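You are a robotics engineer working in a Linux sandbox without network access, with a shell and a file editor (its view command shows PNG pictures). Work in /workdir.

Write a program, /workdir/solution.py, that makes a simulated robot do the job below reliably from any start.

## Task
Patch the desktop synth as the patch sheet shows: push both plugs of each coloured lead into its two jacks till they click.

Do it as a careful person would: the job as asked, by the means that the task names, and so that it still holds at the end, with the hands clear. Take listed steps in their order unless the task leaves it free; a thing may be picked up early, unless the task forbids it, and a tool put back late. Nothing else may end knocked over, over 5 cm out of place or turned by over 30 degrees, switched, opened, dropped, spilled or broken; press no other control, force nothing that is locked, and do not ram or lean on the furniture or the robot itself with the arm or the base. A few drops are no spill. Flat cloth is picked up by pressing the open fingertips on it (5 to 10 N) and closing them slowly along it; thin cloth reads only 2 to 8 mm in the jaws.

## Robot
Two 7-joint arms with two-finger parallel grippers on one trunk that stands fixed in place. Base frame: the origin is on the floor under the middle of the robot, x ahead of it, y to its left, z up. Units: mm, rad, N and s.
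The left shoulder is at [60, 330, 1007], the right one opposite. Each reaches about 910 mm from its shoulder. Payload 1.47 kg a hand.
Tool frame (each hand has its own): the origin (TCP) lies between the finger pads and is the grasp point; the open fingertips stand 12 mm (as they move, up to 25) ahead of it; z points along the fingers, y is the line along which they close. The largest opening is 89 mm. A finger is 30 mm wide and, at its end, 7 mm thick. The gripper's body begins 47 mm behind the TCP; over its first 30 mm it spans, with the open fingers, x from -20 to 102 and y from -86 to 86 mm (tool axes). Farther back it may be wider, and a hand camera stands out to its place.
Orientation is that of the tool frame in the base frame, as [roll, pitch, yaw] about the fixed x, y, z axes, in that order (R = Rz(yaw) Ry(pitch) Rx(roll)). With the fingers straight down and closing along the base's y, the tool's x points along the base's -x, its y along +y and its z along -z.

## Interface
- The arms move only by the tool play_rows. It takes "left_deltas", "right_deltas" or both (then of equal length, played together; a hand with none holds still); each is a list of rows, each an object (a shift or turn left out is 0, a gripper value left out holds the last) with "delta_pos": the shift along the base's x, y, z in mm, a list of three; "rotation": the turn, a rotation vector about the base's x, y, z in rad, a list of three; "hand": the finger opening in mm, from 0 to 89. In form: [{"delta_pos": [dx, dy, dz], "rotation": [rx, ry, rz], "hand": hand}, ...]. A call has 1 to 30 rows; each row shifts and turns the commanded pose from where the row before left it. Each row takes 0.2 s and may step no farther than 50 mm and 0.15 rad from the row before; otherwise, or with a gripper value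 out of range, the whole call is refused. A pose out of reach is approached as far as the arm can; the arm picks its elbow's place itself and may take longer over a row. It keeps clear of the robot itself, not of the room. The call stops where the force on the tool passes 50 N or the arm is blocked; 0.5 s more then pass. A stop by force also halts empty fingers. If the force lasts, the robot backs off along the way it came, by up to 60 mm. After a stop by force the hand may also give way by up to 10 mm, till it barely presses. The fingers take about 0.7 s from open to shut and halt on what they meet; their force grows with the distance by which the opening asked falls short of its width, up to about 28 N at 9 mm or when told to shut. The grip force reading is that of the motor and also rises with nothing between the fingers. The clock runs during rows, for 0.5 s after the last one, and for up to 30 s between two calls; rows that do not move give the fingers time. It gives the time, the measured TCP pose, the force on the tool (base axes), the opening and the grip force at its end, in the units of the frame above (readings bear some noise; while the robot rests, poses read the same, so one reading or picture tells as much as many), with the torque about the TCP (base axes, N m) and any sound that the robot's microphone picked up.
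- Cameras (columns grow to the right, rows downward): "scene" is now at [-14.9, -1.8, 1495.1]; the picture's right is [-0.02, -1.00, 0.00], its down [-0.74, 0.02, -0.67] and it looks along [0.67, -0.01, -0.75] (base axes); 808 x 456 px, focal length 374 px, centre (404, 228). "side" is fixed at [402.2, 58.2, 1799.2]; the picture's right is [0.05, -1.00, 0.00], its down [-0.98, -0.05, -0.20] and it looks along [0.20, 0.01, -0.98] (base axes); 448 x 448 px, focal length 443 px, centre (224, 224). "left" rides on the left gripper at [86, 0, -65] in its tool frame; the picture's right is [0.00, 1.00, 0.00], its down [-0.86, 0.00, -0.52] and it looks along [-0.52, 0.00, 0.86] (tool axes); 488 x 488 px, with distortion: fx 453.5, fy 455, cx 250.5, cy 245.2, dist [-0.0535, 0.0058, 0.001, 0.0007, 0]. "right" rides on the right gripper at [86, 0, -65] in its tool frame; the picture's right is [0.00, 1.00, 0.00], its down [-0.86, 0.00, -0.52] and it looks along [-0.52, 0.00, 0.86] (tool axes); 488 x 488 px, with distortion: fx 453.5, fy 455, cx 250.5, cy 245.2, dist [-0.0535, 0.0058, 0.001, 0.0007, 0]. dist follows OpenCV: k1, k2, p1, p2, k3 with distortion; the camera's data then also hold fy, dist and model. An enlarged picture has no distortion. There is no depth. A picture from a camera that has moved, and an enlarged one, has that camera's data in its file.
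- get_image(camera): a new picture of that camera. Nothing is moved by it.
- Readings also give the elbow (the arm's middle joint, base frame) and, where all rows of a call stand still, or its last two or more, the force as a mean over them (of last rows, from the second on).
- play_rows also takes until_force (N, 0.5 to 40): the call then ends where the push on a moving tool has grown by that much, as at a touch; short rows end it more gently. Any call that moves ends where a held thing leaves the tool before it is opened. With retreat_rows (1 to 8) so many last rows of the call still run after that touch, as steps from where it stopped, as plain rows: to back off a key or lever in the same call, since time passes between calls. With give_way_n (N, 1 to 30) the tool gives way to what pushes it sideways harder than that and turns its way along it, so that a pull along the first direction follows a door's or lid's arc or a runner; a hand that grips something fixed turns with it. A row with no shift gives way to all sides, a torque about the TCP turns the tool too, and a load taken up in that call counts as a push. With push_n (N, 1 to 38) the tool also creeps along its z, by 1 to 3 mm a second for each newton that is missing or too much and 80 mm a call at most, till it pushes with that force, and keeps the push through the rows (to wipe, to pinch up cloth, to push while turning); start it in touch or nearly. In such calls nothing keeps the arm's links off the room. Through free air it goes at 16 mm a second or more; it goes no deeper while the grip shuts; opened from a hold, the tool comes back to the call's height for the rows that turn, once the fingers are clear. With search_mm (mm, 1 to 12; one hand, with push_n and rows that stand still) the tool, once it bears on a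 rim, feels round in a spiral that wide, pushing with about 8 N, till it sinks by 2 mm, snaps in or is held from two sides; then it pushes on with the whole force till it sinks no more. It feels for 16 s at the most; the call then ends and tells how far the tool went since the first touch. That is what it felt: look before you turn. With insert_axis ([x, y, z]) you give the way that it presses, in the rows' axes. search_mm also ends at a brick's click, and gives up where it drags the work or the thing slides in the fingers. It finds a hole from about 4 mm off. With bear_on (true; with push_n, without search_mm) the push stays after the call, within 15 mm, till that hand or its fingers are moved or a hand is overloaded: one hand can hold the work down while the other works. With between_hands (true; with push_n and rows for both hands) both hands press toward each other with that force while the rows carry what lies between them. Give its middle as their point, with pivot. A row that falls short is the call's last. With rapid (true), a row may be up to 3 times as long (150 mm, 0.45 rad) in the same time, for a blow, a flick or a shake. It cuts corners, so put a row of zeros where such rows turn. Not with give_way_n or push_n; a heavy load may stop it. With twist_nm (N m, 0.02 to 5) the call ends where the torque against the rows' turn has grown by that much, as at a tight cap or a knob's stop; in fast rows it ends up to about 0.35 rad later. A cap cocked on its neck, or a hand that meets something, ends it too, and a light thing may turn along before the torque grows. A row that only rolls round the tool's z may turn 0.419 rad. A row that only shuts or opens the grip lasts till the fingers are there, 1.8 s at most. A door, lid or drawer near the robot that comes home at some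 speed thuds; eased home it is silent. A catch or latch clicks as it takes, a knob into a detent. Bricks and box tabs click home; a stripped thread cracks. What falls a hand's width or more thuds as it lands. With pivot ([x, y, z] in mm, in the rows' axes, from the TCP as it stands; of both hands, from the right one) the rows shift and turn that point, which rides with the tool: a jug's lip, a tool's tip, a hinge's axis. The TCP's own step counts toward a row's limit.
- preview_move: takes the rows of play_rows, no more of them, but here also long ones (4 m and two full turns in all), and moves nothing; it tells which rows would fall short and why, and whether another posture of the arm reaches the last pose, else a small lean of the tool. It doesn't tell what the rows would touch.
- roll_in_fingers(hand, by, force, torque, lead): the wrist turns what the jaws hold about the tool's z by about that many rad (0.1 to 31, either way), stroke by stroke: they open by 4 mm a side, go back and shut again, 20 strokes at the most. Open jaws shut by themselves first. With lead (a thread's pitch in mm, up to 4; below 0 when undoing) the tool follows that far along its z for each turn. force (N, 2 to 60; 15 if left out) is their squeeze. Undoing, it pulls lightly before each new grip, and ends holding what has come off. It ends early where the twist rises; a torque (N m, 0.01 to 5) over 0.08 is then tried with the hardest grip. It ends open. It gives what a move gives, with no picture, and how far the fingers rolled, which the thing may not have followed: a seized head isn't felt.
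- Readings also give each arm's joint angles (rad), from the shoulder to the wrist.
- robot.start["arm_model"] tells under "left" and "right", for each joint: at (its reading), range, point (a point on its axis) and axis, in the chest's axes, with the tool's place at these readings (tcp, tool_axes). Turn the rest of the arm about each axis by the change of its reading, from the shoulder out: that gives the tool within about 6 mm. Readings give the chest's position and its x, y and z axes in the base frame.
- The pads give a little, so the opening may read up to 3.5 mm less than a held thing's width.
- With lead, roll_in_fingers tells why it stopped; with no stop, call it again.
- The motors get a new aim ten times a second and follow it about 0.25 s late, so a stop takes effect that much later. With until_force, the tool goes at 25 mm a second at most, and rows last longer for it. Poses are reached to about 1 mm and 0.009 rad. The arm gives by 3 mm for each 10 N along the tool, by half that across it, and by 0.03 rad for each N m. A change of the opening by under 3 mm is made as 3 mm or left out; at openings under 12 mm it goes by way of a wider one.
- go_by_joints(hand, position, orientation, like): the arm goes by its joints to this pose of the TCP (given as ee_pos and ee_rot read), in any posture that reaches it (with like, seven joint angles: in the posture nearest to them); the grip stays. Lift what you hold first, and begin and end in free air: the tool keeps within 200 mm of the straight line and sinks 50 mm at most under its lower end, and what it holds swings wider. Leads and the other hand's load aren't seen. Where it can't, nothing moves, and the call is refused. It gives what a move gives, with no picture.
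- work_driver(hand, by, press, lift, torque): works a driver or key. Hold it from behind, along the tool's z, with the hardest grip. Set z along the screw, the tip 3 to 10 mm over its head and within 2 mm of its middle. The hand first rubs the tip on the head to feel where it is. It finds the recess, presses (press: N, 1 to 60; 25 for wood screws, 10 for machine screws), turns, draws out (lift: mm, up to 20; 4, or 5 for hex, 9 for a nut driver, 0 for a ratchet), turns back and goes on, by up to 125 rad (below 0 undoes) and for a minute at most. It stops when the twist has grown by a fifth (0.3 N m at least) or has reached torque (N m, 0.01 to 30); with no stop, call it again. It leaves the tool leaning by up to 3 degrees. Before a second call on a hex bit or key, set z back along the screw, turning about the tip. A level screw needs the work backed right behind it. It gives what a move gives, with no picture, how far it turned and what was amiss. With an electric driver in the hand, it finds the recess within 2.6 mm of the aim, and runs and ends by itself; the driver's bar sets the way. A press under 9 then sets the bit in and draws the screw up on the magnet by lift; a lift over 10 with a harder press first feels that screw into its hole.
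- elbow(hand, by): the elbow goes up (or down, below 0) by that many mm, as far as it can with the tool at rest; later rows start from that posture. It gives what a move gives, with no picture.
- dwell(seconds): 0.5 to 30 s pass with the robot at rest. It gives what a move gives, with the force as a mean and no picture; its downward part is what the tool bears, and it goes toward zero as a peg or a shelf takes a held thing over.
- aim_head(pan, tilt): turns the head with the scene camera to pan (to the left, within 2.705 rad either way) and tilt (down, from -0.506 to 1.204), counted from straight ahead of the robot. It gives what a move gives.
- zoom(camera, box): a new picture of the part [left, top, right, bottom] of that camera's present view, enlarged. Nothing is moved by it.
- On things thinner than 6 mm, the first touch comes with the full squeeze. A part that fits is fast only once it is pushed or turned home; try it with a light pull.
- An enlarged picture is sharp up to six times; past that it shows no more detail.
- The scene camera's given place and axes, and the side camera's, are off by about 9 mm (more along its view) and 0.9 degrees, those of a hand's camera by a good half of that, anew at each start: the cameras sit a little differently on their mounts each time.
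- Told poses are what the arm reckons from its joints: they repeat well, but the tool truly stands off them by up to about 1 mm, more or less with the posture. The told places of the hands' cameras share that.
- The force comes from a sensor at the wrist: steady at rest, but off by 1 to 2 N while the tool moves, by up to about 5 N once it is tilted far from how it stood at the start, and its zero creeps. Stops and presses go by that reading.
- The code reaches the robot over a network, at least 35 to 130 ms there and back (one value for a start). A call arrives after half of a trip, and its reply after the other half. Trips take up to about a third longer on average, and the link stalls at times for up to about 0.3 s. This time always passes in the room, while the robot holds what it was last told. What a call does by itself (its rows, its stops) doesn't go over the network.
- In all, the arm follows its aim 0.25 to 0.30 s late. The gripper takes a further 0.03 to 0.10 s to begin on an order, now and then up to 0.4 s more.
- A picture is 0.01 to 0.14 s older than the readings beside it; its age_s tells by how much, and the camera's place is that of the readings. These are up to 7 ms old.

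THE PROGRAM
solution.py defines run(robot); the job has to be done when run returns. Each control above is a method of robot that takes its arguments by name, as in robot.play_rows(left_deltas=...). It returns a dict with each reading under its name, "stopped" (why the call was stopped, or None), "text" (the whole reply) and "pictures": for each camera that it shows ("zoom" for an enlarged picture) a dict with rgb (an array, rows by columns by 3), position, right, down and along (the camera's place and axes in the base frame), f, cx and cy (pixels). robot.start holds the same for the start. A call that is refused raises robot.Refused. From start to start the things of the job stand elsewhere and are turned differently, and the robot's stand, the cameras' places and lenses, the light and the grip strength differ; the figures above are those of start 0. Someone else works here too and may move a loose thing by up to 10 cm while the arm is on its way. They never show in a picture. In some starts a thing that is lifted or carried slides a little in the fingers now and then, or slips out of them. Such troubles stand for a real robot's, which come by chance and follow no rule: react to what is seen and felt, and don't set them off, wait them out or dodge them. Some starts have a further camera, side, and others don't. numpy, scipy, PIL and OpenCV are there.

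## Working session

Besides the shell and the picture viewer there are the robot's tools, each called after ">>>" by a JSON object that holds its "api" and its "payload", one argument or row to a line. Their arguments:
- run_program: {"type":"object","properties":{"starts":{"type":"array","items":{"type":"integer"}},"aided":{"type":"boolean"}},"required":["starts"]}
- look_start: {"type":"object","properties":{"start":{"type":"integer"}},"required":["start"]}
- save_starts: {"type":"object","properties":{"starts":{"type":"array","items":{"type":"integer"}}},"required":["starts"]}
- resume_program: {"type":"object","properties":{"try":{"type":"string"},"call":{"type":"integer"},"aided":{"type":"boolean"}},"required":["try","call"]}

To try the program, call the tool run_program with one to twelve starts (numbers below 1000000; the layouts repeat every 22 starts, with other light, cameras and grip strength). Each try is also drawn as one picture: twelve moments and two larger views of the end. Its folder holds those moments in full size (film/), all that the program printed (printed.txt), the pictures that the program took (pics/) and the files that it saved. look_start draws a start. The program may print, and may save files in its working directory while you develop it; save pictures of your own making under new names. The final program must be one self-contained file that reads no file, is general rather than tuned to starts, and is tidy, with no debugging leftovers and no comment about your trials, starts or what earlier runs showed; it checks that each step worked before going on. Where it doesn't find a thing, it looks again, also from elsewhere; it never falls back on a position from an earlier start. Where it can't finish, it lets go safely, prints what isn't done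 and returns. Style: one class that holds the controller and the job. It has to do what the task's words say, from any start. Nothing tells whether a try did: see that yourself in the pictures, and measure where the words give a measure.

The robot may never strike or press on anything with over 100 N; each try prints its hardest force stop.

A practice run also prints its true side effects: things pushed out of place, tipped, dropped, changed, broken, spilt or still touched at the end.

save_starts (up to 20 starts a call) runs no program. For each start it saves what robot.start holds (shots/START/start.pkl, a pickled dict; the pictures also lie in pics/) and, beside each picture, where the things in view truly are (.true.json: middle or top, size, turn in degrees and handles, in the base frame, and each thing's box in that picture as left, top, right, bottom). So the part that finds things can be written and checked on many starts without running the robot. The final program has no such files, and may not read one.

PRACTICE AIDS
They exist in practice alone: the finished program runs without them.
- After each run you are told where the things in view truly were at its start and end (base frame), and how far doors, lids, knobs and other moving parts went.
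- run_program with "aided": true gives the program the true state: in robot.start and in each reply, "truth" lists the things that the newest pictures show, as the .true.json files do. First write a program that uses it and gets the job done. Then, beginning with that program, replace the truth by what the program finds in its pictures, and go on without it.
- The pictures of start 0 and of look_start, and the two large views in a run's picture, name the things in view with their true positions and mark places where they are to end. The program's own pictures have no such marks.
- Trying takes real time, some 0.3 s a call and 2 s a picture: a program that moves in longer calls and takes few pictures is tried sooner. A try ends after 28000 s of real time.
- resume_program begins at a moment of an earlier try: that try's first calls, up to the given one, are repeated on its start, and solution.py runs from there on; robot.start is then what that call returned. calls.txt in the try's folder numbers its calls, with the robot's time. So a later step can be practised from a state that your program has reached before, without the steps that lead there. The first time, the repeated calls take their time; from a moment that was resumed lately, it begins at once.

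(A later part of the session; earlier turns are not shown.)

```bash
cd /workdir; cat src/e_plan.py src/f_act.py
```

```text
    # ---- planning a grasp ----

    @staticmethod
    def grasp(plug, side, slant, gap, depth, flipped=False):
        """The grasp from one side with the fingers at slant (degrees) to the plug, the camera at its cord end.

        The fingertips end gap short of the shoulder and reach depth past the plug's axis.
        """
        sine, cosine = np.sin(np.radians(slant)), np.cos(np.radians(slant))
        rotation = frame(plug.axis * cosine - side * sine, (-plug.axis * sine - side * cosine) * (-1 if flipped else 1))
        position = (plug.shoulder - plug.axis * (gap + FINGER_HALF * sine + FINGER_TIP * cosine)
                    + side * (FINGER_HALF * abs(cosine) + FINGER_TIP * sine - depth))
        return Grasp(position, rotation, side, Plug((plug.shoulder - position) @ rotation, plug.axis @ rotation), AJAR)

    @staticmethod
    def contact(held):
        """The length of barrel that lies between the pads."""
        x, _, z = (held.shoulder - np.arange(0.25, BARREL, 0.5)[:, None] * held.axis).T
        return 0.5 * np.count_nonzero((abs(x) < FINGER_HALF) & (z < FINGER_TIP) & (z > -12))

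    @staticmethod
    def holding(held, shoulder, axis, side):
        """The tool pose that puts the held plug at this place, with the hand on this side of it."""
        rotation = frame(axis, side) @ frame(held.axis, -UP).T
        return shoulder - rotation @ held.shoulder, rotation

    def upright(self, held, jack, height, bearing):
        """The tool pose, pointing along bearing, that holds the shoulder at this height over a jack."""
        return self.holding(held, self.place(JACKS[jack]) + UP * height, -UP, -heading(bearing))

    def bearing(self, hand, jack):
        """The direction in which the hand best points at a jack."""
        reach = self.place(JACKS[jack]) - self.shoulder(hand)
        return (np.arctan2(reach[1], reach[0]) + self.synth[3]) / 2

    def insertion(self, hand, held, jack):
        """The cheapest (cost, bearing) at which the held plug can be set into a jack, or None."""
        natural = self.bearing(hand, jack)
        options = []
        for offset in np.radians([0, -12, 12, -25, 25, -40, 40, -55, 55]):
            room = self.room(*self.upright(held, jack, 16, natural + offset))
            if room > 1.5:
                options.append((abs(offset) * 3 + max(0, 8 - room) * 0.3, natural + offset))
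        for cost, bearing in sorted(options):
            if all(self.reaches(hand, *self.upright(held, jack, height, bearing)) for height in (12, 80)):
                return cost, bearing
        return None

    def clutter(self, views, grasp):
        """The share of the fingertips' room that every view shows taken by some lead."""
        tips = np.array([(x, sign * (grasp.opening / 2 + y), z) for x in range(-15, 16, 5) for y in (0, 2.5, 5, 7.5, 9.5)
                         for sign in (-1, 1) for z in (FINGER_TIP, FINGER_TIP - 5)])
        points = grasp.position + tips @ grasp.rotation.T
        for view in views:
            if "leads" not in view:
                view["leads"] = np.max([self.mask(view, colour) for colour in COLOURS], 0)
        return np.min([sample(view["leads"], project(view, points)[0]) for view in views], 0).mean() if views else 0

    def grasps(self, plug, slants, gaps, flips, views):
        """The (cost, grasp) pairs that keep the hand clear of everything, cheapest first."""
        level = abs(plug.axis[2]) < 0.1
        top = frame(plug.axis, UP if abs(plug.axis[2]) < 0.97 else -heading(self.synth[3]))
        found = []
        for roll in np.radians([0, -7, 7] if level else [0, -15, 15, -30, 30, -50, 50, -70, 70, -90, 90, -120, 120, -150, 150, 180]):
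            side = top[:, 0] * np.cos(roll) + top[:, 1] * np.sin(roll)
            for slant, gap, flipped in itertools.product(slants, gaps, flips):
                for depth in (16, 12, 9, 6.7, 5.5, 4):
                    grasp = self.grasp(plug, side, slant, gap, depth, flipped)
                    rooms = self.clearances(grasp.position + self.hull @ grasp.rotation.T)
                    if rooms[:8].min() > (-1 if level else 2) and rooms[8:].min() > 3:
                        break
                else:
                    continue
                thin = not -20 < gap < BARREL
                contact = 10 if thin else self.contact(grasp.held)
                if contact < 8 or any(self.room(grasp.position + side * back, grasp.rotation) < 4 for back in (20, 45)):
                    continue
                choices = [grasp._replace(opening=opening) for opening in ((16.0, 12.0) if thin else (AJAR, 19.0))]
                shares = [self.clutter(views, choice) for choice in choices]
                narrow = int(shares[1] + 0.01 < shares[0])
                missed = any(np.linalg.norm(grasp.position - place) < 7 for place in self.missed)
                cost = (0.35 * max(0, 15 - contact) + 0.6 * max(0, 5.5 - depth) + 0.5 * (gap < 3) + abs(roll) + flipped
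                        + 0.25 * max(0, 10 - rooms[24:].min()) + 45 * shares[narrow] + 0.3 * narrow + POOR * missed)
                found.append((cost, choices[narrow]))
        return sorted(found, key=lambda option: option[0])

    def can_take(self, hand, grasp):
        return all(self.reaches(hand, grasp.position + grasp.side * back, grasp.rotation) for back in (0, 50))

    def twists(self, plugs, grasp, jack):
        """Whether this grasp leaves the lead's other end on the side away from its jack, which kinks the cord."""
        partners = dict(self.patch.values())
        if jack not in partners or len(plugs) != 2:
            return False
        aside = (np.mean([plug.shoulder for plug in plugs], 0) - grasp.position) @ grasp.rotation[:, 1]
        return aside * (JACKS[partners[jack]] - JACKS[jack])[0] < 0

    def plan_insertion(self, hand, plugs, jack, views=()):
        """The best (cost, plug, grasp) with which this arm can take one of the plugs to the jack, or None."""
        best, insertions = None, {}
        slants = (42, 50, 57, 65) if jack >= 8 else (50, 57, 65, 72, 79)
        for plug in plugs:
            for cost, grasp in self.grasps(plug, slants, (4, -1, -6), (False,), views)[:60]:
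                if cost >= POOR or (best is not None and cost >= best[0]):
                    break
                key = tuple(np.round(grasp.held.shoulder, 1))
                if key not in insertions:
                    insertions[key] = self.insertion(hand, grasp.held, jack)
                if insertions[key]:
                    cost += insertions[key][0] + 3 * self.twists(plugs, grasp, jack)
                    if (best is None or cost < best[0]) and self.can_take(hand, grasp):
                        best = (cost, plug, grasp)
        return best

    def plan_shift(self, hand, plugs, views=()):
        """The best (cost, plug, grasp) with which this arm can take one of the plugs at all, if need be by cord or pin."""
        options = []
        for plug in plugs:
            options += [(cost, plug, grasp) for cost, grasp in
                        self.grasps(plug, (90, 78, 102, 65, 115, 50, 130), (4, -1, -8, 12), (False, True), views)[:80]]
            options += [(cost + 1, plug, grasp) for cost, grasp in
                        self.grasps(plug, (90, 75, 105), (36, 46, -33), (False, True), views)[:60]]
        options.sort(key=lambda option: option[0])
        return next((option for option in options if self.can_take(hand, option[2])), None)

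    # ---- taking a plug ----

    def observe(self, colour, centre):
        """Looks at a place from two sides; the plugs of this colour there that are not seated, and the views."""
        views = []
        for ahead, aside in ((24, 14), (6, -14), (30, -16), (10, 18)):
            view = self.look(centre, 235, ahead, aside)
            views += [view] if view else []
            if len(views) < 2:
                continue
            found = self.find_plugs(views[-2:], colour, centre, 105, self.table)
            self.log("found", colour, [(round(float(s), 2), self.local(p.shoulder).round(1), p.axis) for s, p in found])  #dbg
            taken = self.place(JACKS[sorted(self.seated)])
            plugs = [plug for score, plug in found
                     if score > 0.74 and np.all(np.linalg.norm(taken - plug.shoulder, axis=1) > 10)]
            if plugs or self.mask(views[-1], colour).sum() < 500:
                return plugs, views[-2:]
        return [], views

    def take(self, colour, plug, grasp, views):
        """Closes the fingers on a plug, after a last look from close by."""
        self.travel(grasp.position + grasp.side * 45, grasp.rotation, opening=grasp.opening)
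        close = self.picture()
        score, seen = self.fit_resting(views + [close], colour, plug, self.table)
        near = self.likeness(close, colour, seen.shoulder - seen.axis * BARREL / 2, seen.axis)
        self.log("close", score, near, seen.shoulder - plug.shoulder, seen.axis - plug.axis)  #dbg
        self.missed.append(grasp.position)
        if near < 0.6 or np.linalg.norm(seen.shoulder - plug.shoulder) > 4:
            raise Setback("the plug is no longer where it was")
        spin = turn(np.cross(plug.axis, seen.axis) * UP)
        middle, moved = (p.shoulder - p.axis * BARREL / 2 for p in (plug, seen))
        position, rotation = moved + spin @ (grasp.position - middle), spin @ grasp.rotation
        self.move(position + grasp.side * 14, rotation, step=15)
        on_table = (position + self.hull[:8] @ rotation.T)[:, 2].min() < self.table + 3
        if not self.move(position - UP * 3 * on_table, step=2.5, until_force=3):
            self.shift(grasp.side * 1.2)
        short = (self.pose(self.hand)[0] - position) @ grasp.side
        self.log("touch", short, self.force())  #dbg
        if short > 4:
            self.shift(grasp.side * 45)
            raise Setback("the fingers met something above the plug")
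        self.grip(0)
        position, rotation = self.pose(self.hand)
        self.held = Plug((seen.shoulder - position) @ rotation * [1, 0, 1], unit(seen.axis @ rotation * [1, 0, 1]))
        self.log("grip", self.width(), self.held.shoulder, np.degrees(np.arctan2(self.held.axis[0], self.held.axis[2])), self.contact(self.held))  #dbg
        if not self.holds():
            self.let_go(grasp.side * 45)
            raise Setback("the fingers did not close on the plug alone")
        self.missed = []

    def holds(self):
        """Whether the opening fits the part of the plug that should be between the fingers."""
        least, most = (12.3, 15.6) if self.contact(self.held) > 4 else (1.5, 15.6)
        return least < self.width() < most

    def let_go(self, retreat):
        self.grip(AJAR)
        self.held = None
        self.shift(retreat, step=15)

    def held_plug(self):
        position, rotation = self.pose(self.hand)
        return Plug(position + rotation @ self.held.shoulder, rotation @ self.held.axis)

    # ---- carrying ----

    def anchor(self, colour):
        """The jack in which one end of this lead is seated, or None."""
        return next((jack for jack in self.patch[colour] if jack in self.seated), None)

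    def carry(self, waypoints, rotation, gently):
        """Leads the held plug's shoulder through waypoints while the tool turns to this rotation.

        Each waypoint comes with the share of the turn that is done by then.
        """
        hand = self.hand
        position, turned = self.aim[hand]
        first = self.posture(hand, self.within_reach(position, turned), turned)
        last = self.posture(hand, waypoints[-1][0] - rotation @ self.held.shoulder, rotation)
        if last is None:
            raise Setback("the end of the way is out of reach")
        first = self.joints(hand) if first is None else first
        start, done, path = position + turned @ self.held.shoulder, 0.0, []
        for point, share in waypoints:
            count = 1 + int(max(np.linalg.norm(point - start) / 30, (share - done) * abs(last - first).max() / 0.1))
            for t in np.linspace(0, 1, count + 1)[1:]:
                part = done + (share - done) * t
                now = turned if part == 0 else rotation if part == 1 else self.forward(hand, first + (last - first) * part)[1]
                path.append((self.within_reach(start + (point - start) * t - now @ self.held.shoulder, now), now))
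            start, done = point, share
        self.log("carry room", min(self.room(*pose) for pose in path[2:]), len(path))  #dbg
        going = self.play(path, step=30, **({"until_force": 9} if gently else {}))
        if not self.holds():
            raise Setback("the plug slipped out of the fingers")
        if not going:
            raise Setback("the lead caught on something")

    def lifted(self, side, height):
        """The waypoints that take the held plug off its place, up to this height and out from over the synth."""
        shoulder, axis = self.held_plug()
        over = self.clearances((shoulder + axis * PIN) * [1, 1, 0] + UP * (self.synth[2] - 5)) < 0
        clear = shoulder + (UP * 35 if over else side * 30)
        top = clear + UP * max(0, (max(height, self.synth[2] + 84) if over else height) - clear[2])
        u, _, w = self.local(top)
        return [(clear, 0.0), (top, 0.0)] + [(self.place([u, -70, w]), 0.0)] * int(over)

    def round_synth(self, side):
        """The waypoints that lift a whole lead and bring it round to the front of the synth."""
        waypoints = self.lifted(side, self.table + 225)
        u, v, w = self.local(waypoints[-1][0])
        if v > -110:
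            waypoints.append((self.place([u - np.clip(u, -20, 20), -130, w]), 0.0))
        return waypoints

    def bring(self, colour, jack, side, bearing):
        """Carries the held plug to above a jack, so that a loose other end stays in front of the synth."""
        rotation = self.upright(self.held, jack, 0, bearing)[1]
        u, v, _ = JACKS[jack]
        tethered = self.anchor(colour) is not None
        if tethered:
            waypoints = self.lifted(side, self.table + 85)
            start, _, _ = self.local(waypoints[-1][0])
            waypoints += [(self.place([(start + u) / 2, -65, 84]), 1.0), (self.place([u, v - 40, 84]), 1.0),
                          (self.place([u, v, 72]), 1.0)]
        else:
            waypoints = self.round_synth(side)
            start, _, height = self.local(waypoints[-1][0])
            aside = np.clip(start - u, -70, 70)
            waypoints += [(self.place([u + aside * 1.5, -150, height]), 1.0), (self.place([u + aside * 1.3, -150, 115]), 1.0),
                          (self.place([u + aside * 0.4, -100, 62]), 1.0)]
        self.carry(waypoints + [(self.place([u, v, 50]), 1.0)], rotation, gently=tethered)

    def rests(self, colour):
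        """The (cost, plug) pairs for where the held plug may be put down in front of the synth."""
        right, away, _ = synth_axes(self.synth[3]).T
        middle = JACKS[self.patch[colour][0]][0]
        if self.anchor(colour) is not None:
            options = [(abs(u) / 40, Plug(self.place([middle + u, -72, -34]), unit(-away - UP + right * u / 90)))
                       for u in (0, -25, 25, -50, 50)]
        else:
            options = []
        others = [self.spine(plug, -130) for name, plugs in self.loose.items() if name != colour for plug in plugs]
        present = self.held_plug().axis
        for u, v, angle in itertools.product((-70, -35, 0, 35, 70), (-105, -125), np.radians([-115, -90, 90, 115])):
            axis = heading(self.synth[3] + angle)
            plug = Plug(self.place([middle + u, v, RADIUS - SYNTH_HEIGHT]) + axis * BARREL / 2, axis)
            crowd = max([0] + [45 - cdist(self.spine(plug, -70), other).min() for other in others])
            options.append((2 + 0.15 * crowd + np.arccos(np.clip(axis @ present, -1, 1)) + abs(u) / 70, plug))
        return sorted(options, key=lambda option: option[0])

    def lay(self, colour, side, jack):
        """Puts the held plug down in front of the synth, where it can be taken for the jack."""
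        for _, plug in self.rests(colour):
            position, rotation = self.holding(self.held, plug.shoulder, plug.axis, UP)
            position = position + UP * max(0, self.table + 1 - (position + self.hull @ rotation.T)[:, 2].min())
            if (self.room(position + UP * 6, rotation) > 4 and self.can_take(self.hand, Grasp(position, rotation, UP, None, None))
                    and any(self.plan_insertion(hand, [plug], jack) for hand in HANDS)):
                break
        else:
            raise Setback("there is no place to put the plug down")
        self.log("lay at", self.local(plug.shoulder), plug.axis)  #dbg
        shoulder = position + rotation @ self.held.shoulder
        tethered = self.anchor(colour) is not None
        if tethered:
            waypoints = self.lifted(side, self.table + 85) + [(self.place(self.local(shoulder) * [1, 0, 0] + [0, -100, 35]), 1.0)]
        else:
            right = synth_axes(self.synth[3])[:, 0]
            behind = shoulder - right * np.sign(plug.axis @ right) * 130
            waypoints = self.round_synth(side) + [(behind + UP * 215, 1.0), (behind + UP * 150, 1.0), (shoulder + UP * 45, 1.0)]
        self.carry(waypoints + [(shoulder + UP * 12, 1.0)], rotation, gently=tethered)
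        if not self.shift(-UP * 15, step=2.5, until_force=3):
            self.shift(UP * 1.2)
        self.let_go(UP * 50)
        self.loose[colour] = [plug]

    # ---- plugging in ----

    def height(self):
        """How far the held plug's shoulder stands above the panel."""
        return self.held_plug().shoulder[2] - self.synth[2]

    def enter(self, jack, bearing, offset, rest):
        """Dabs the pin where the hole is likeliest, until it drops in; near the hole it sinks a little."""
        position, rotation = self.upright(self.held, jack, 0, bearing)
        ahead, aside = np.meshgrid(np.arange(-14, 14.1, 0.5), np.arange(-6, 6.1, 0.5))
        spots = offset + ahead[..., None] * heading(bearing) + aside[..., None] * heading(bearing + np.pi / 2)
        belief = np.exp(-(ahead / 2) ** 2 - (aside / 1.4) ** 2) + 0.03 * np.exp(-(ahead / 8) ** 2 - (aside / 3.2) ** 2)
        flats, above = [], 37
        for _ in range(30):
            chance = belief * np.exp(-np.var(flats, 0) * len(flats) / 0.5) if flats else belief
            spot = spots[np.unravel_index(cv2.GaussianBlur(chance, (0, 0), 1.5).argmax(), chance.shape)]
            self.move(position + spot + UP * above, rotation, step=8)
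            self.move(position + spot + UP * 19, step=2, until_force=3.5)
            height = self.height()
            self.log("peck", (spot - offset) @ heading(bearing), (spot - offset) @ heading(bearing + np.pi / 2), height, self.force() - rest)  #dbg
            if 22 < height < 27:
                self.press(21, rest, most=7)
            if not self.holds():
                raise Setback("the plug slipped out of the fingers")
            if self.height() < 22:
                return
            above = max(height, PIN) + 4
            self.shift(UP * (above - self.height()), step=8)
            distance = np.linalg.norm(spots - spot, axis=-1)
            belief = belief * np.clip(distance - 0.8, 0.02, 1)
            flats.append(min(height, PIN + 0.5) + np.clip(3.6 - distance, 0, 2.5))
        raise Setback("the pin did not find the hole")

    def press(self, lowest, rest, most=40):
        """Pushes the held plug straight down, at most to this height of its shoulder; True once it has clicked.

        The hand yields to side loads, since they would jam the pin and shift the synth. Rest is the force without load.
        """
        upright = self.aim[self.hand][1]
        clicked = False
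        for _ in range(45):
            load, height = self.force() - rest, self.height()
            if clicked or height < lowest or load[2] > most or not self.holds():
                break
            position, rotation = self.aim[self.hand]
            step = np.append(np.clip(load[:2] * 0.3, -2, 2), -np.clip(height - lowest, 1.5, 3))
            lean = turn_between(self.pose(self.hand)[1], upright)
            going = self.play([(position + step, turn(lean * 0.5) @ rotation)], step=5)
            self.log("press", self.height(), self.force() - rest, self.width(), self.heard)  #dbg
            clicked = "snap" in self.heard or "click" in self.heard
            if not going:
                break
        self.move(*self.pose(self.hand), step=6)
        return clicked

    def lowest(self):
        """The least height of the held plug's shoulder at which the hand is clear, straight down from here."""
        position, rotation = self.pose(self.hand)
        height = self.height()
        drops = np.arange(0, height + 3.1, 0.5)
        clear = [self.room(position - UP * drop, rotation) > -0.5 for drop in drops] + [False]
        return height - drops[max(clear.index(False) - 1, 0)]

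    def pushing(self, shoulder, bearings, slant):
        """A grasp high on an upright plug's barrel, with which it can be pushed home from this place."""
        drop = UP * (shoulder[2] - self.synth[2] + 2.5)
        for bearing, slant, gap in itertools.product(bearings, (min(slant, 60), 50, 42, 35, 28, 70), (6, 9)):
            grasp = self.grasp(Plug(shoulder, -UP), -heading(bearing), slant, gap, 17)
            if self.room(grasp.position - drop, grasp.rotation) > 1 and self.reaches(self.hand, grasp.position - drop, grasp.rotation):
                self.log("pushing", slant, gap)  #dbg
                return grasp
        raise Setback("there is no room to push the plug home")

    def push_home(self, grasp):
        """Grips the plug that stands in its jack and pushes it down; True once it has clicked."""
        self.move(grasp.position, grasp.rotation, step=8)
        rest = self.force()
        self.grip(0)
        self.held = grasp.held
        return self.holds() and self.press(self.lowest(), rest)

    def leave(self):
        """Lets go of the plug that stands in its jack and backs out along the fingers."""
        self.let_go(UP * 15 - self.aim[self.hand][1][:, 2] * 70)

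    def insert(self, colour, jack, bearing):
        """Sets the held plug into the jack below it and pushes until it clicks."""
        view = self.picture()
        self.in_hand(view, colour)  #dbg
        numbers, places = self.find_jacks(view, self.synth, span=4.0)
        offsets = [place - self.place(JACKS[k]) for k, place in zip(numbers, places) if k not in self.seated]
        offset = np.median(offsets + [np.zeros(3)], 0)
        self.log("hover", numbers, offset @ synth_axes(self.synth[3]))  #dbg
        rest = self.force()
        self.enter(jack, bearing, offset, rest)
        lowest = self.lowest()
        clicked = self.press(lowest if lowest < -1 else max(lowest + 1.5, 11), rest)
        try:
            if not clicked:
                grasp = self.pushing(self.held_plug().shoulder, [bearing], np.degrees(np.arccos(self.held.axis[2])))
                self.grip(20)
                clicked = self.push_home(grasp)
        finally:
            self.leave()
        if not clicked:
            self.loose[colour] = [Plug(self.place(JACKS[jack]) + UP * 5, -UP)]
            raise Setback("the plug did not click")
        self.seated.add(jack)

    def finish(self, plug, jack):
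        """Pushes home a plug that stands in its jack."""
        height = plug.shoulder[2] - self.synth[2]
        bearings = self.bearing(self.hand, jack) + np.radians([0, -20, 20, -45, 45])
        grasp = self.pushing(plug.shoulder, bearings, 60)
        self.travel(grasp.position - grasp.rotation[:, 2] * 60, grasp.rotation, opening=AJAR)
        clicked = self.push_home(grasp)
        self.leave()
        if not clicked and height > 1.2:
            raise Setback("the plug did not click")
        self.seated.add(jack)

    def in_hand(self, view, colour):  #dbg
        position, rotation = self.pose(self.hand)  #dbg
        expected = self.held_plug()  #dbg
        def prior(plug):  #dbg
            shift, lean = (plug.shoulder - expected.shoulder) @ rotation, (plug.axis - expected.axis) @ rotation  #dbg
            return np.append(shift * [0.5, 1, 0.5], lean * [12, 60, 12])  #dbg
        score, plug = self.fit_plug([view], colour, expected, prior)  #dbg
        self.log("in hand", score, (plug.shoulder - expected.shoulder) @ rotation, (plug.axis - expected.axis) @ rotation)  #dbg
  #dbg
```

```bash
cd /workdir; cat src/g_job.py src/y_dbg.py src/z_run.py; cat s.sh z.sh ed.py mkexp.py
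```

```text
    # ---- the job ----

    def places(self, colour):
        """Where to look for a loose plug of this colour, the likeliest place first."""
        known = self.loose.get(colour, [])
        places = [np.mean([plug.shoulder - plug.axis * BARREL / 2 for plug in known], 0)] if known else []
        if self.anchor(colour) is not None:
            u = JACKS[self.anchor(colour)][0]
            spots = [(u, -85, -30), (u, 30, 10), (u - 110, -70, -30), (u + 110, -70, -30), (u - 110, 50, 0), (u + 110, 50, 0)]
        else:
            height = RADIUS - SYNTH_HEIGHT
            spots = [(u, -125, height) for u in (0, -150, 150, -300, 300)]
            spots += [(u, v, height) for u in (-300, 300) for v in (20, 130)] + [(-90, 30, 10), (90, 30, 10)]
        return places + [self.place(spot) for spot in spots]

    def hand_for(self, colour, jack, place):
        """The arm that suits a plug near this place and its jack best."""
        def cost(hand):
            plan = self.plan_insertion(hand, self.loose.get(colour, []), jack)
            far = [np.linalg.norm((point - self.shoulder(hand))[:2]) for point in (place, self.place(JACKS[jack]))]
            return max(far[0], far[1] - 130) + (-200 if plan else 0) - 40 * (hand == self.hand)
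        return min(HANDS, key=cost)

    def search(self, colour, jack):
        """The loose plugs of this colour and the views that show them."""
        for number, place in enumerate(self.places(colour)):
            self.use(self.hand_for(colour, jack, place))
            if number == 0:
                self.follow_synth()
            plugs, views = self.observe(colour, place)
            if plugs:
                self.loose[colour] = plugs
                self.widen(plugs)
                return plugs, views
        self.loose[colour] = []
        raise Setback("no loose plug was found")

    def choose(self, colour, jack, plugs, views):
        """Picks the arm and the grasp: (plug, grasp, views, whether the grasp suits the jack)."""
        other = HANDS[1 - HANDS.index(self.hand)]
        direct = self.plan_insertion(self.hand, plugs, jack, views)
        plan = direct
        if not direct and not self.plan_insertion(other, plugs, jack, views):
            plan = self.plan_shift(self.hand, plugs, views)
        if not plan:
            self.use(other)
            plugs, views = self.observe(colour, plugs[0].shoulder)
            direct = self.plan_insertion(self.hand, plugs, jack, views)
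            plan = direct or self.plan_shift(self.hand, plugs, views)
        if not plan:
            raise Setback("the plug lies where the fingers cannot take it")
        cost, plug, grasp = plan
        self.log("plan", self.hand, "direct" if direct else "shift", cost, self.local(plug.shoulder), grasp.side, grasp.held.shoulder, np.degrees(np.arccos(grasp.held.axis[2])), grasp.opening, self.twists(plugs, grasp, jack))  #dbg
        return plug, grasp, views, direct is not None

    def connect(self, colour, jack):
        """One go at getting a plug of this colour into the jack, or to where the next go can."""
        plugs, views = self.search(colour, jack)
        for plug in plugs:
            u, v, w = self.local(plug.shoulder) - JACKS[jack]
            if np.hypot(u, v) < 4 and w < PIN - 4 and plug.axis[2] < -0.95:
                return self.finish(plug, jack)
        plug, grasp, views, direct = self.choose(colour, jack, plugs, views)
        self.take(colour, plug, grasp, views)
        self.loose[colour] = []
        insertion = self.insertion(self.hand, self.held, jack) if direct else None
        if insertion is None:
            return self.lay(colour, grasp.side, jack)
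        self.bring(colour, jack, grasp.side, insertion[1])
        self.insert(colour, jack, insertion[1])

    def recover(self, colour, jack):
        """Frees the hand after a setback: a plug that it still holds is put down."""
        if self.held is None:
            return
        for _ in range(2):
            try:
                if self.holds():
                    return self.lay(colour, UP, jack)
            except Setback as setback:
                self.log("SETBACK in recover", setback)  #dbg
        self.let_go(UP * 15 - self.aim[self.hand][1][:, 2] * 50)

    def prepare(self):
        """Finds the synth, reads the sheet and finds the leads; the colours in the order to take them."""
        for hand in HANDS:
            position, rotation = self.parking(hand)
            self.swing(hand, position, rotation, self.posture(hand, position, rotation))
        self.find_synth()
        self.find_patch()
        self.use(self.nearer_hand(self.synth[:3]))
        self.use(None)
        return self.survey()

    def patch_lead(self, colour):
        for jack in self.patch[colour]:
            for _ in range(5):
                if jack not in self.seated and (jack < 8 or self.anchor(colour) is not None):
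                    self.log("==== ", colour, jack)  #dbg
                    try:
                        self.connect(colour, jack)
                    except Setback as setback:
                        self.log("SETBACK", colour, jack, setback)  #dbg
                        self.head_picture(self.place([(u, v, 0) for u in (-300, 300) for v in (-200, 200)]))  #dbg
                        self.recover(colour, jack)

    def work(self):
        order = self.prepare()
        for colour in order:
            self.patch_lead(colour)
        self.use(None)
        self.head_picture(self.place([(u, v, 0) for u in (-300, 300) for v in (-200, 200)]))  #dbg

    def run(self):
        try:
            self.work()
        except Setback as setback:
            print(f"Stopped: {setback}.")
        missing = [f"{colour} ({'front' if jack < 8 else 'back'} row)"
                   for colour, jacks in self.patch.items() for jack in jacks if jack not in self.seated]
        print("Not plugged in: " + ", ".join(missing) if missing else "All leads are patched.")

    def log(self, *items):  #dbg
        np.set_printoptions(precision=2, suppress=True, linewidth=200)  #dbg
        with open("log.txt", "a") as f:  #dbg
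            print("%7.1f #%d" % (self.state["time_s"], CALLS[0]), *[round(float(i), 2) if isinstance(i, (float, np.floating)) else i for i in items], file=f)  #dbg
  #dbg
    def trace(self, hand, goal, rows, options):  #dbg
        notes = [l[:170] for l in self.state["text"].splitlines() if not l.startswith(("time_s", "left_", "right_", "chest", "head pan", "stopped in row", "stops so far", "left joints", "right joints"))]  #dbg
        odd = notes or (self.state["stopped"] and "until_force" not in options)  #dbg
        self.log("  NOTE" if odd else "   .", hand[0], rows, options, "off", self.pose(hand)[0] - goal, "F", self.state[hand + "_wrist_force"], "q", self.joints(hand), (self.state["stopped"] or "")[:90], notes)  #dbg
  #dbg

def run(robot):
    robot = Counted(robot)  #dbg
    Patcher(robot).run()
CALLS = [0]  #dbg
class Counted:  #dbg
    def __init__(self, robot): self.r, self.start, self.Refused = robot, robot.start, robot.Refused  #dbg
    def __getattr__(self, name):  #dbg
        def call(**k):  #dbg
            CALLS[0] += 1  #dbg
            return getattr(self.r, name)(**k)  #dbg
        return call  #dbg
#!/bin/bash
# condensed log of a try
grep -v '   \.' $1/log.txt | grep -v " jacks \| survey \| press \| carry room\| close \| touch \|heard: snap\| patch " | sed 's/array//g; s/  */ /g' | cut -c1-${2:-170}
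#!/bin/bash
# montage of the last zoom of each given try
f=""; for d in "$@"; do f="$f $(ls $d/pics/*_zoom.png | sort -V | tail -1)"; done
python3 /workdir/mont.py /workdir/v/a.png ${COLS:-2} ${SC:-0.9} $f
def sub(f,a,b):
    s=open('/workdir/src/'+f).read()
    assert s.count(a)==1,(f,a,s.count(a))
    open('/workdir/src/'+f,'w').write(s.replace(a,b))
def between(f,a,b,new):
    s=open('/workdir/src/'+f).read()
    i=s.index(a); j=s.index(b,i) if b else len(s)
    open('/workdir/src/'+f,'w').write(s[:i]+new+s[j:])
"""mkexp.py EXPFILE : solution.py = dev build + experiment (which defines run); arm model embedded as MODEL"""
import sys,pickle,subprocess,json
import numpy as np
subprocess.run(['./build.sh'])
st=pickle.load(open('shots/0/start.pkl','rb'))
def plain(o):
    if isinstance(o,dict): return {k:plain(v) for k,v in o.items()}
    if isinstance(o,(list,tuple,np.ndarray)): return [plain(v) for v in o]
    return float(o) if isinstance(o,(np.floating,np.integer)) else o
n=sys.argv[2] if len(sys.argv)>2 else '0'
st=pickle.load(open(f'shots/{n}/start.pkl','rb'))
open('solution.py','a').write('\nMODEL=%r\nPAN=%r\n'%(plain(st['arm_model']),plain(st['head pan, tilt']))+open(sys.argv[1]).read())
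subprocess.run(['python3','-m','py_compile','solution.py'])
```

```bash
cd /workdir; cat e6.py; echo ------; cat e2.py; echo -----; cat dev.py; ls runs; ls runs/013_start3 runs/013_start3/film
```

```text
def run(robot):
    robot = Counted(robot)
    robot.start = dict(robot.start, arm_model=MODEL); robot.start.setdefault("head pan, tilt", PAN)
    p = Patcher(robot); p.hand = "right"; jack = 6
    p.synth = np.array([669.48, 15.17, 788.92, 0.035]); p.synth_by_hand = {"right": p.synth}
    p.mounts["right"] = np.array([-0.78, -3.57, 3.08, -0.002, -0.008, 0])
    p.seated = set(range(16)) - {4, 11, 6, 15, 10}
    p.hand = "left"; p.look(p.place([105, 0, 10]), 330, 28, 0); 
    p.hand = "right"
    def snap():
        v = p.develop(robot.get_image(camera="left")["pictures"]["left"])
        c = project(v, p.place([105, 5, 15]))[0]
        robot.zoom(camera="left", box=[int(c[0] - 75), int(c[1] - 75), int(c[0] + 75), int(c[1] + 75)])
    foot = p.place(JACKS[jack]); b = p.bearing("right", jack)
    g = p.grasp(Plug(foot + UP * 2, -UP), -heading(b), 65, 5, 15)
    p.travel(g.position - g.rotation[:, 2] * 60, g.rotation, opening=AJAR)
    p.move(g.position, g.rotation, step=8); rest = p.force(); p.grip(0); p.held = g.held; snap()
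    for _ in range(25):
        load = p.force() - rest
        if p.height() > 33 or load[2] < -30: break
        p.shift(np.append(np.clip(load[:2] * 0.3, -2, 2), 3.5)); print("up", round(p.height(), 1), (p.force() - rest).round(1), p.heard)
    snap()
    def go(u, v, h): p.move(*p.holding(p.held, p.place(JACKS[jack] + [u, v, h]), -UP, -heading(b)), step=6)
    go(0, 0, 31.5); go(-14, -24, 31.5); snap(); go(0, 0, 31.5); snap()
    go(-22, -22, 31.5); go(0, -35, 31.5); go(20, -22, 31.5); snap(); go(0, 0, 31.5); snap()
    go(0, 0, 60); snap()
------
def run(robot):
    robot = Counted(robot)
    robot.start = dict(robot.start, arm_model=MODEL); robot.start.setdefault("head pan, tilt", PAN)
    p = Patcher(robot); p.hand = "right"; jack = 6
    p.synth = np.array([669.48, 15.17, 788.92, 0.035]); p.synth_by_hand = {"right": p.synth}
    p.mounts["right"] = np.array([-0.78, -3.57, 3.08, -0.002, -0.008, 0])
    p.seated = set(range(16)) - {4, 11, 6, 15, 10}
    for u in (-105, 105):
        views = []
        for ahead, aside in ((42, 0), (35, 25), (35, -25)):
            pose = p.viewpoint("right", p.place([u, 30, 15]), 200, ahead, aside)
            if pose is None: continue
            p.travel(*pose, opening=OPEN)
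            r = robot.get_image(camera="right")
            views.append(p.remounted(p.develop(r["pictures"]["right"]), p.mounts["right"]))
        for t in r.get("truth", []):
            if "plug" in t["name"]: print({k: v for k, v in t.items() if k != "box"})
        for colour, jacks in dict(red=(2,8), orange=(0,9), yellow=(1,), green=(5,12), blue=(3,14), purple=(7,13), pink=(6,)).items():
            for j in jacks:
                if abs(JACKS[j][0] - u) < 70:
                    s, plug = p.fit_plug(views, colour, Plug(p.place(JACKS[j]), -UP))
                    print(colour, j, round(s, 2), (p.local(plug.shoulder) - JACKS[j]).round(1))
-----
import pickle,time,sys,glob,json
from PIL import Image
import geo
exec(''.join(open('/workdir/src/'+f).read() for f in sorted(__import__('os').listdir('/workdir/src')) if f.endswith('.py')))
np.set_printoptions(precision=2,suppress=True,linewidth=170)
P=Patcher.__new__(Patcher)
def lv(f,mount=None):
    v=P.develop(geo.load(f)); return v if mount is None else P.remounted(v,mount)
def draw(v,plugs,g=0.6):
    im=np.ascontiguousarray((255*(np.asarray(v['rgb'])/255.)**g).astype(np.uint8))
    for pl in plugs:
        for q in project(v,P.outline(v['eye'],pl)[0])[0]: cv2.circle(im,tuple(np.rint(q).astype(int).tolist()),1,(255,255,255),-1)
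        cv2.circle(im,tuple(np.rint(project(v,pl.shoulder+30*pl.axis)[0]).astype(int).tolist()),2,(255,0,0),-1)
    return im
003_start0
004_start0
005_start0
006_start0
007_start0
008_start0
009_start0
010_start0
010_start10
010_start14
010_start21
010_start6
010_start9
011_start0
012_start0
013_start0
013_start1
013_start14
013_start2
013_start3
013_start9
014_start3
015_start3
016_start3
017_start3
018_start3
019_start3
020_start3
runs/013_start3:
calls.txt
film
film.png
log.txt
pics
printed.txt
solution.py

runs/013_start3/film:
00_0s.png
01_29s.png
02_78s.png
03_128s.png
04_209s.png
05_328s.png
06_478s.png
07_626s.png
08_737s.png
09_867s.png
10_1029s.png
11_1103s.png
```

View /workdir/start0/pics/000_scene.png

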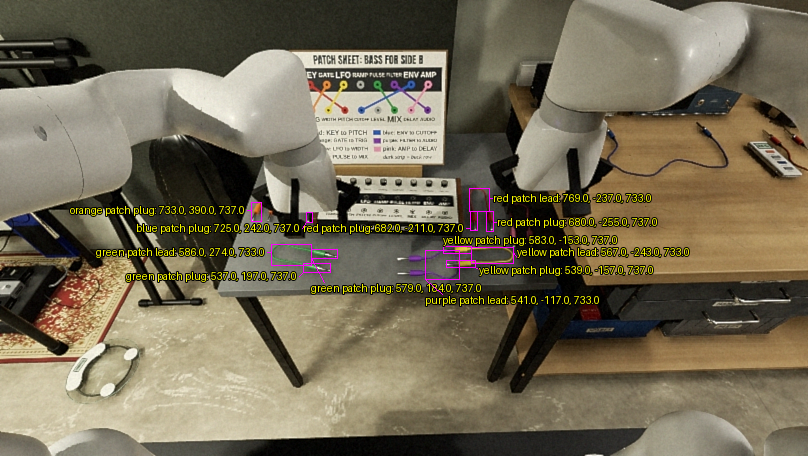

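```bash
cd /workdir; head -30 runs/020_start3/printed.txt | cut -c1-150; cat e3.py | tail -22; cat runs/016_start3/printed.txt | head -40 | cut -c1-150; grep -v '   \.' runs/016_start3/log.txt | cut -c1-200 | head -40
```

```text
up 1.9 [ 2.7 -0.5 -3.8] 
up 2.3 [ 5.   0.2 -8.5] 
up 2.8 [  0.3  -0.1 -15.7] 
up 16.3 [-3.9 -0.7 -7.5] 
up 24.0 [2.2 0.7 1.1] 
up 24.4 [ 3.5  0.7 -1.1] 
up 27.0 [ 1.7 -0.2  0.4] 
up 29.7 [ 0.2  0.  -0.3] 
up 32.9 [-0.2  0.  -0.4] 
up 36.7 [ 0.2  0.  -0.5] 
def run(robot):
    robot = Counted(robot)
    robot.start = dict(robot.start, arm_model=MODEL); robot.start.setdefault("head pan, tilt", PAN)
    p = Patcher(robot); p.hand = "right"; jack = 7
    p.synth = np.array([669.48, 15.17, 788.92, 0.035]); p.synth_by_hand = {"right": p.synth}
    p.mounts["right"] = np.array([-0.78, -3.57, 3.08, -0.002, -0.008, 0])
    p.patch = dict(red=(2,8), orange=(0,9), yellow=(1,10), green=(5,12), blue=(3,14), purple=(7,13), pink=(6,15))
    rot = frame([0.5,-0.85,-0.15], [0.85,0.5,0]) @ CAMERA_AXES.T
    rot = frame(rot[:,2], rot[:,0])
    snap = lambda: (p.head_picture(p.place([(u, v, w) for u in (-150, 250) for v in (-230, 50) for w in (-58, 200)])))
    plugs, views = p.observe("purple", np.array([539., -11, 737]))
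    snap()
    plug, grasp, views, direct = p.choose("purple", 7, plugs, views)
    p.take("purple", plug, grasp, views)
    p.shift(UP * 120); snap(); p.shift(UP * 170); robot.dwell(seconds=2); snap(); p.picture()
    bearing = p.insertion("right", p.held, 7)[1]
    rotation = p.upright(p.held, 7, 0, bearing)[1]
    p.carry([(p.place([60, -150, 230]), 1.0)], rotation, False); robot.dwell(seconds=2); snap(); p.picture()
    p.carry([(p.place([55, -150, 115]), 1.0)], rotation, False); snap(); p.picture()
    p.carry([(p.place([120, -100, 62]), 1.0)], rotation, False); snap(); p.picture()
    p.carry([(p.place([147, 0, 50]), 1.0)], rotation, False); snap(); p.picture()
Traceback (most recent call last):
  File "solution.py", line 1418, in run
    p.carry([(p.place([120, -100, 62]), 1.0)], rotation, False); snap(); p.picture()
    ~~~~~~~^^^^^^^^^^^^^^^^^^^^^^^^^^^^^^^^^^^^^^^^^^^^^^^^^^^^
  File "solution.py", line 1042, in carry
    raise Setback("the lead caught on something")
<run_path>.Setback: the lead caught on something
   54.2 #4 found purple [(1.0, array([ -74.4, -121.2,  -51.6]), array([ 0.29,  0.96, -0.  ])), (1.0, array([-60.2, -79.4, -51.9]), array([ 0.29,  0.96, -0.  ])), (0.68, array([ -39.7, -137. ,  -16.5])
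   54.2 #6 plan right direct 0.0 [ -74.36 -121.16  -51.56] [0. 0. 1.] [-18.01  -0.    28.68] 72.0 24.0 False
   60.1 #9 close 1.0 1.0 [-0.13  0.06  0.05] [-0.  0. -0.]
   64.8 #12 touch 0.57 [-0.6  0.3 -0.1]
   65.9 #13 grip 13.9 [-17.75   0.    28.99] -72.2 17.0
   69.2 #21 carry room 222.49 30
   79.2 #26 carry room 162.76 6
   84.2 #30 carry room 89.91 6
   85.6 #31   NOTE r 6 {} off [-48.1   57.69  48.31] F [-1.9, 0.1, -0.1] q [-0.87 -1.37  1.71  2.36  2.77  0.25 -1.32]  ["right hand out of reach, approached as far as the arm can: row 1 (row 1: the a
```

```bash
cd /workdir; ./s.sh runs/013_start9 200 | head -120
```

```text
 7.4 #5 synth 0.88 [542.77 374.87 810. 0.83]
 32.3 #23 ranks {'red': 254, 'orange': 162, 'yellow': -70, 'green': 14, 'blue': 198, 'purple': -66, 'pink': 55}
 32.3 #23 ==== yellow 1
 35.6 #25 follow 0.88 0.88 [0, 1, 2, 3, 4, 5, 6, 7, 8, 9, 10, 11, 12, 13, 14, 15] [ 0.02 0.05 0. -0.03]
 42.0 #30 found yellow [(1.0, ([ 132.8, -103.8, -51.5]), ([-0.73, 0.69, -0. ])), (0.98, ([ 132.2, -147.9, -51.6]), ([-0.73, 0.68, 0. ]))]
 42.0 #30 plan left direct 0.77 [ 132.79 -103.76 -51.51] [-0. 0. 1.] [-19.11 -0. 24.81] 79.0 24.0 False
 52.9 #37 grip 13.9 [-18.81 -0. 24.73] -78.98 26.0
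 63.7 #40 in hand 0.68 [-0.57 1.27 0.93] [ 0.02 -0. 0.07]
 63.7 #40 hover [3, 8, 10] [-0.32 -0.15 0. ]
 66.5 #42 peck 0.0 0.0 29.94 [0. 0.1 0.4]
 69.6 #45 peck -1.5 0.0 29.54 [-0.8 0.5 1.6]
 73.6 #48 peck -1.0 1.5 20.34 [ 0.4 0. -0.9]
 78.4 #54 NOTE l 1 {} off [ 2.15 -0.02 10. ] F [-2.7, -0.7, 13.0] q [-2.77 -0.25 3.03 2.79 -2.11 1.3 3.06] ['left hand out of reach, approached as far as the arm can: row 1 (row 1: joint 3, 7 at its e
 79.2 #55 pushing 50 6
 92.4 #67 ==== yellow 10
 102.7 #74 follow 0.87 0.87 [0, 2, 3, 4, 5, 6, 7, 8, 9, 10, 12, 13, 14, 15] [ 0.02 -0.03 0. 0.01]
 106.8 #78 found yellow [(0.95, ([-15.9, -67.9, -32.7]), ([-0.32, -0.71, -0.62])), (0.92, ([-104.9, 0. , -0.8]), ([-0.03, 0.01, -1. ]))]
 106.8 #78 plan left direct 1.46 [-15.94 -67.93 -32.75] [-0.68 -0.28 0.68] [-16.1 -0. 32.11] 65.0 24.0 False
 115.7 #84 grip 13.9 [-16.36 -0. 32.15] -65.7 12.5
 131.5 #86 in hand 0.8 [-0.35 1.2 0.69] [-0.02 0. -0.04]
 131.5 #86 hover [10, 11, 12] [-0.2 -0.16 0. ]
 135.0 #88 peck 0.0 0.0 24.0 [0.4 1.3 2.2]
 146.8 #102 pushing 42 6
 161.3 #116 SETBACK yellow 10 the plug did not click
 161.3 #118 ==== yellow 10
 167.3 #122 follow 0.87 0.87 [0, 2, 3, 4, 5, 6, 7, 8, 9, 11, 12, 13, 14, 15] [ 0.04 0.03 0. -0.06]
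 172.6 #126 found yellow [(0.81, ([-105.4, -0.4, 27.5]), ([-0.01, -0.01, 1. ]))]
 172.6 #126 plan left shift 0.5 [-105.4 -0.39 27.54] [-0.67 -0.74 -0.01] [-0.99 0. 13.88] 115.0 24.0 False
 179.6 #129 SETBACK yellow 10 the plug is no longer where it was
 179.6 #131 ==== yellow 10
 187.6 #136 follow 0.87 0.87 [0, 2, 3, 4, 5, 6, 7, 8, 9, 11, 12, 13, 14, 15] [ 0.02 0.11 0. -0.05]
 192.8 #140 found yellow [(1.0, ([-63.2, 49.8, 5.6]), ([ 0.01, 0.01, -1. ])), (0.85, ([-105. , -0.4, -2. ]), ([ 0.01, -0.02, -1. ]))]
 192.8 #140 pushing 42 6
 210.3 #153 ==== purple 7
 216.0 #157 follow 0.87 0.87 [0, 2, 3, 4, 5, 6, 7, 8, 9, 11, 12, 13, 14, 15] [ 0.01 -0.05 0. -0.03]
 220.3 #161 found purple [(1.0, ([ -46.8, -123.8, -51.7]), ([-0.7 , 0.72, -0. ])), (1.0, ([-44.2, -80.1, -51.7]), ([-0.71, 0.71, -0. ]))]
 220.3 #161 plan left direct 0.0 [ -46.77 -123.77 -51.65] [-0. 0. 1.] [-18.01 0. 28.68] 72.0 24.0 False
 229.9 #168 grip 13.9 [-17.41 -0. 29.14] -72.08 16.5
 241.5 #171 in hand 0.5 [-0.56 0.29 -0.12] [ 0. -0.04 0. ]
 241.5 #171 hover [7, 14] [-0.15 0.08 0. ]
 244.6 #173 peck 0.0 0.0 28.43 [-0.2 0. 0.3]
 247.7 #176 peck 1.5 -0.0 29.18 [-0.1 0. 0.3]
 250.9 #179 peck -2.0 0.0 29.13 [0.2 0.5 0.6]
 254.1 #182 peck -0.5 -1.5 29.54 [0.6 0.2 1. ]
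 257.8 #185 peck -0.5 1.5 19.43 [-0.3 1.2 1. ]
 267.8 #196 ==== purple 13
 272.9 #199 follow 0.85 0.85 [0, 2, 3, 4, 5, 6, 8, 9, 11, 12, 13] [0.02 0.15 0. 0.03]
 279.2 #204 found purple [(1.0, ([147.5, -0.1, 0. ]), ([ 0.03, 0.01, -1. ])), (0.99, ([114.4, -91.6, -38.9]), ([-0.5 , -0.57, -0.65]))]
 279.2 #204 plan left direct 0.0 [114.42 -91.57 -38.88] [-0.43 -0.49 0.76] [-13. -0. 32.18] 42.0 24.0 False
 288.4 #210 grip 13.6 [-12.48 0. 31.63] -41.88 21.0
 301.1 #212 in hand 0.35 [1.79 0.41 0.23] [-0. -0.03 -0. ]
 301.1 #212 hover [6, 14] [-0.32 0.17 0. ]
 304.3 #214 peck 0.0 0.0 27.13 [-0.3 0.1 -0.1]
 307.6 #217 peck 1.5 0.0 27.71 [-0.6 -0.2 0.3]
 311.1 #220 peck -2.0 -0.0 27.32 [-0.3 0.5 0.3]
 314.4 #223 peck -0.5 -1.5 28.23 [-0.2 0. 0.4]
 318.1 #226 peck -0.5 1.5 19.33 [-0.1 -0.3 1.4]
 329.8 #238 ==== green 5
 335.4 #242 follow 0.85 0.85 [0, 2, 3, 4, 5, 6, 8, 9, 11, 12, 14, 15] [-0.05 0.23 0. -0.06]
 343.3 #248 found green []
 349.8 #253 found green []
 356.2 #258 found green []
 364.0 #265 found green []
 372.7 #270 found green []
 379.7 #276 found green []
 385.5 #280 found green []
 386.8 #282 found green []
 390.4 #284 found green []
 396.9 #289 found green []
 396.9 #289 SETBACK green 5 no loose plug was found
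 396.9 #291 ==== green 5
 399.2 #293 follow 0.85 0.85 [0, 2, 3, 4, 5, 6, 8, 9, 11, 12, 14, 15] [-0.02 0.12 0. -0.01]
 405.8 #297 found green []
 412.3 #302 found green []
 418.8 #307 found green []
 427.2 #314 found green []
 435.6 #319 found green []
 442.4 #325 found green []
 448.1 #329 found green []
 449.4 #331 found green []
 453.0 #333 found green []
 459.4 #338 found green []
 459.4 #338 SETBACK green 5 no loose plug was found
 459.4 #340 ==== green 5
 461.6 #342 follow 0.85 0.85 [0, 2, 3, 4, 5, 6, 8, 9, 11, 12, 14, 15] [ 0.03 -0.06 0. -0.03]
 468.2 #346 found green []
 474.5 #350 found green []
 480.8 #355 found green []
 488.7 #362 found green []
 498.7 #367 found green []
 506.9 #373 found green []
 512.5 #377 found green []
 513.9 #379 found green []
 517.5 #381 found green []
 523.9 #386 found green []
 523.9 #386 SETBACK green 5 no loose plug was found
 523.9 #388 ==== green 5
 526.1 #390 follow 0.85 0.85 [0, 2, 3, 4, 5, 6, 8, 9, 11, 12, 14, 15] [0.17 0.05 0. 0. ]
 532.7 #394 found green []
 539.1 #399 found green []
 545.4 #404 found green []
 552.2 #411 found green []
 560.9 #416 found green []
 567.9 #422 found green []
 573.5 #426 found green []
 574.9 #428 found green []
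 578.5 #430 found green []
 585.0 #435 found green []
 585.0 #435 SETBACK green 5 no loose plug was found
 585.0 #437 ==== green 5
 587.3 #439 follow 0.85 0.85 [0, 2, 3, 4, 5, 6, 8, 9, 11, 12, 14, 15] [ 0.17 0.45 0. -0.03]
 593.9 #443 found green []
 599.5 #447 found green []
 606.1 #452 found green []
 612.9 #459 found green []
 623.1 #464 found green []
 630.5 #470 found green []
 636.8 #474 found green []
 638.2 #476 found green []
 641.9 #478 found green []
```

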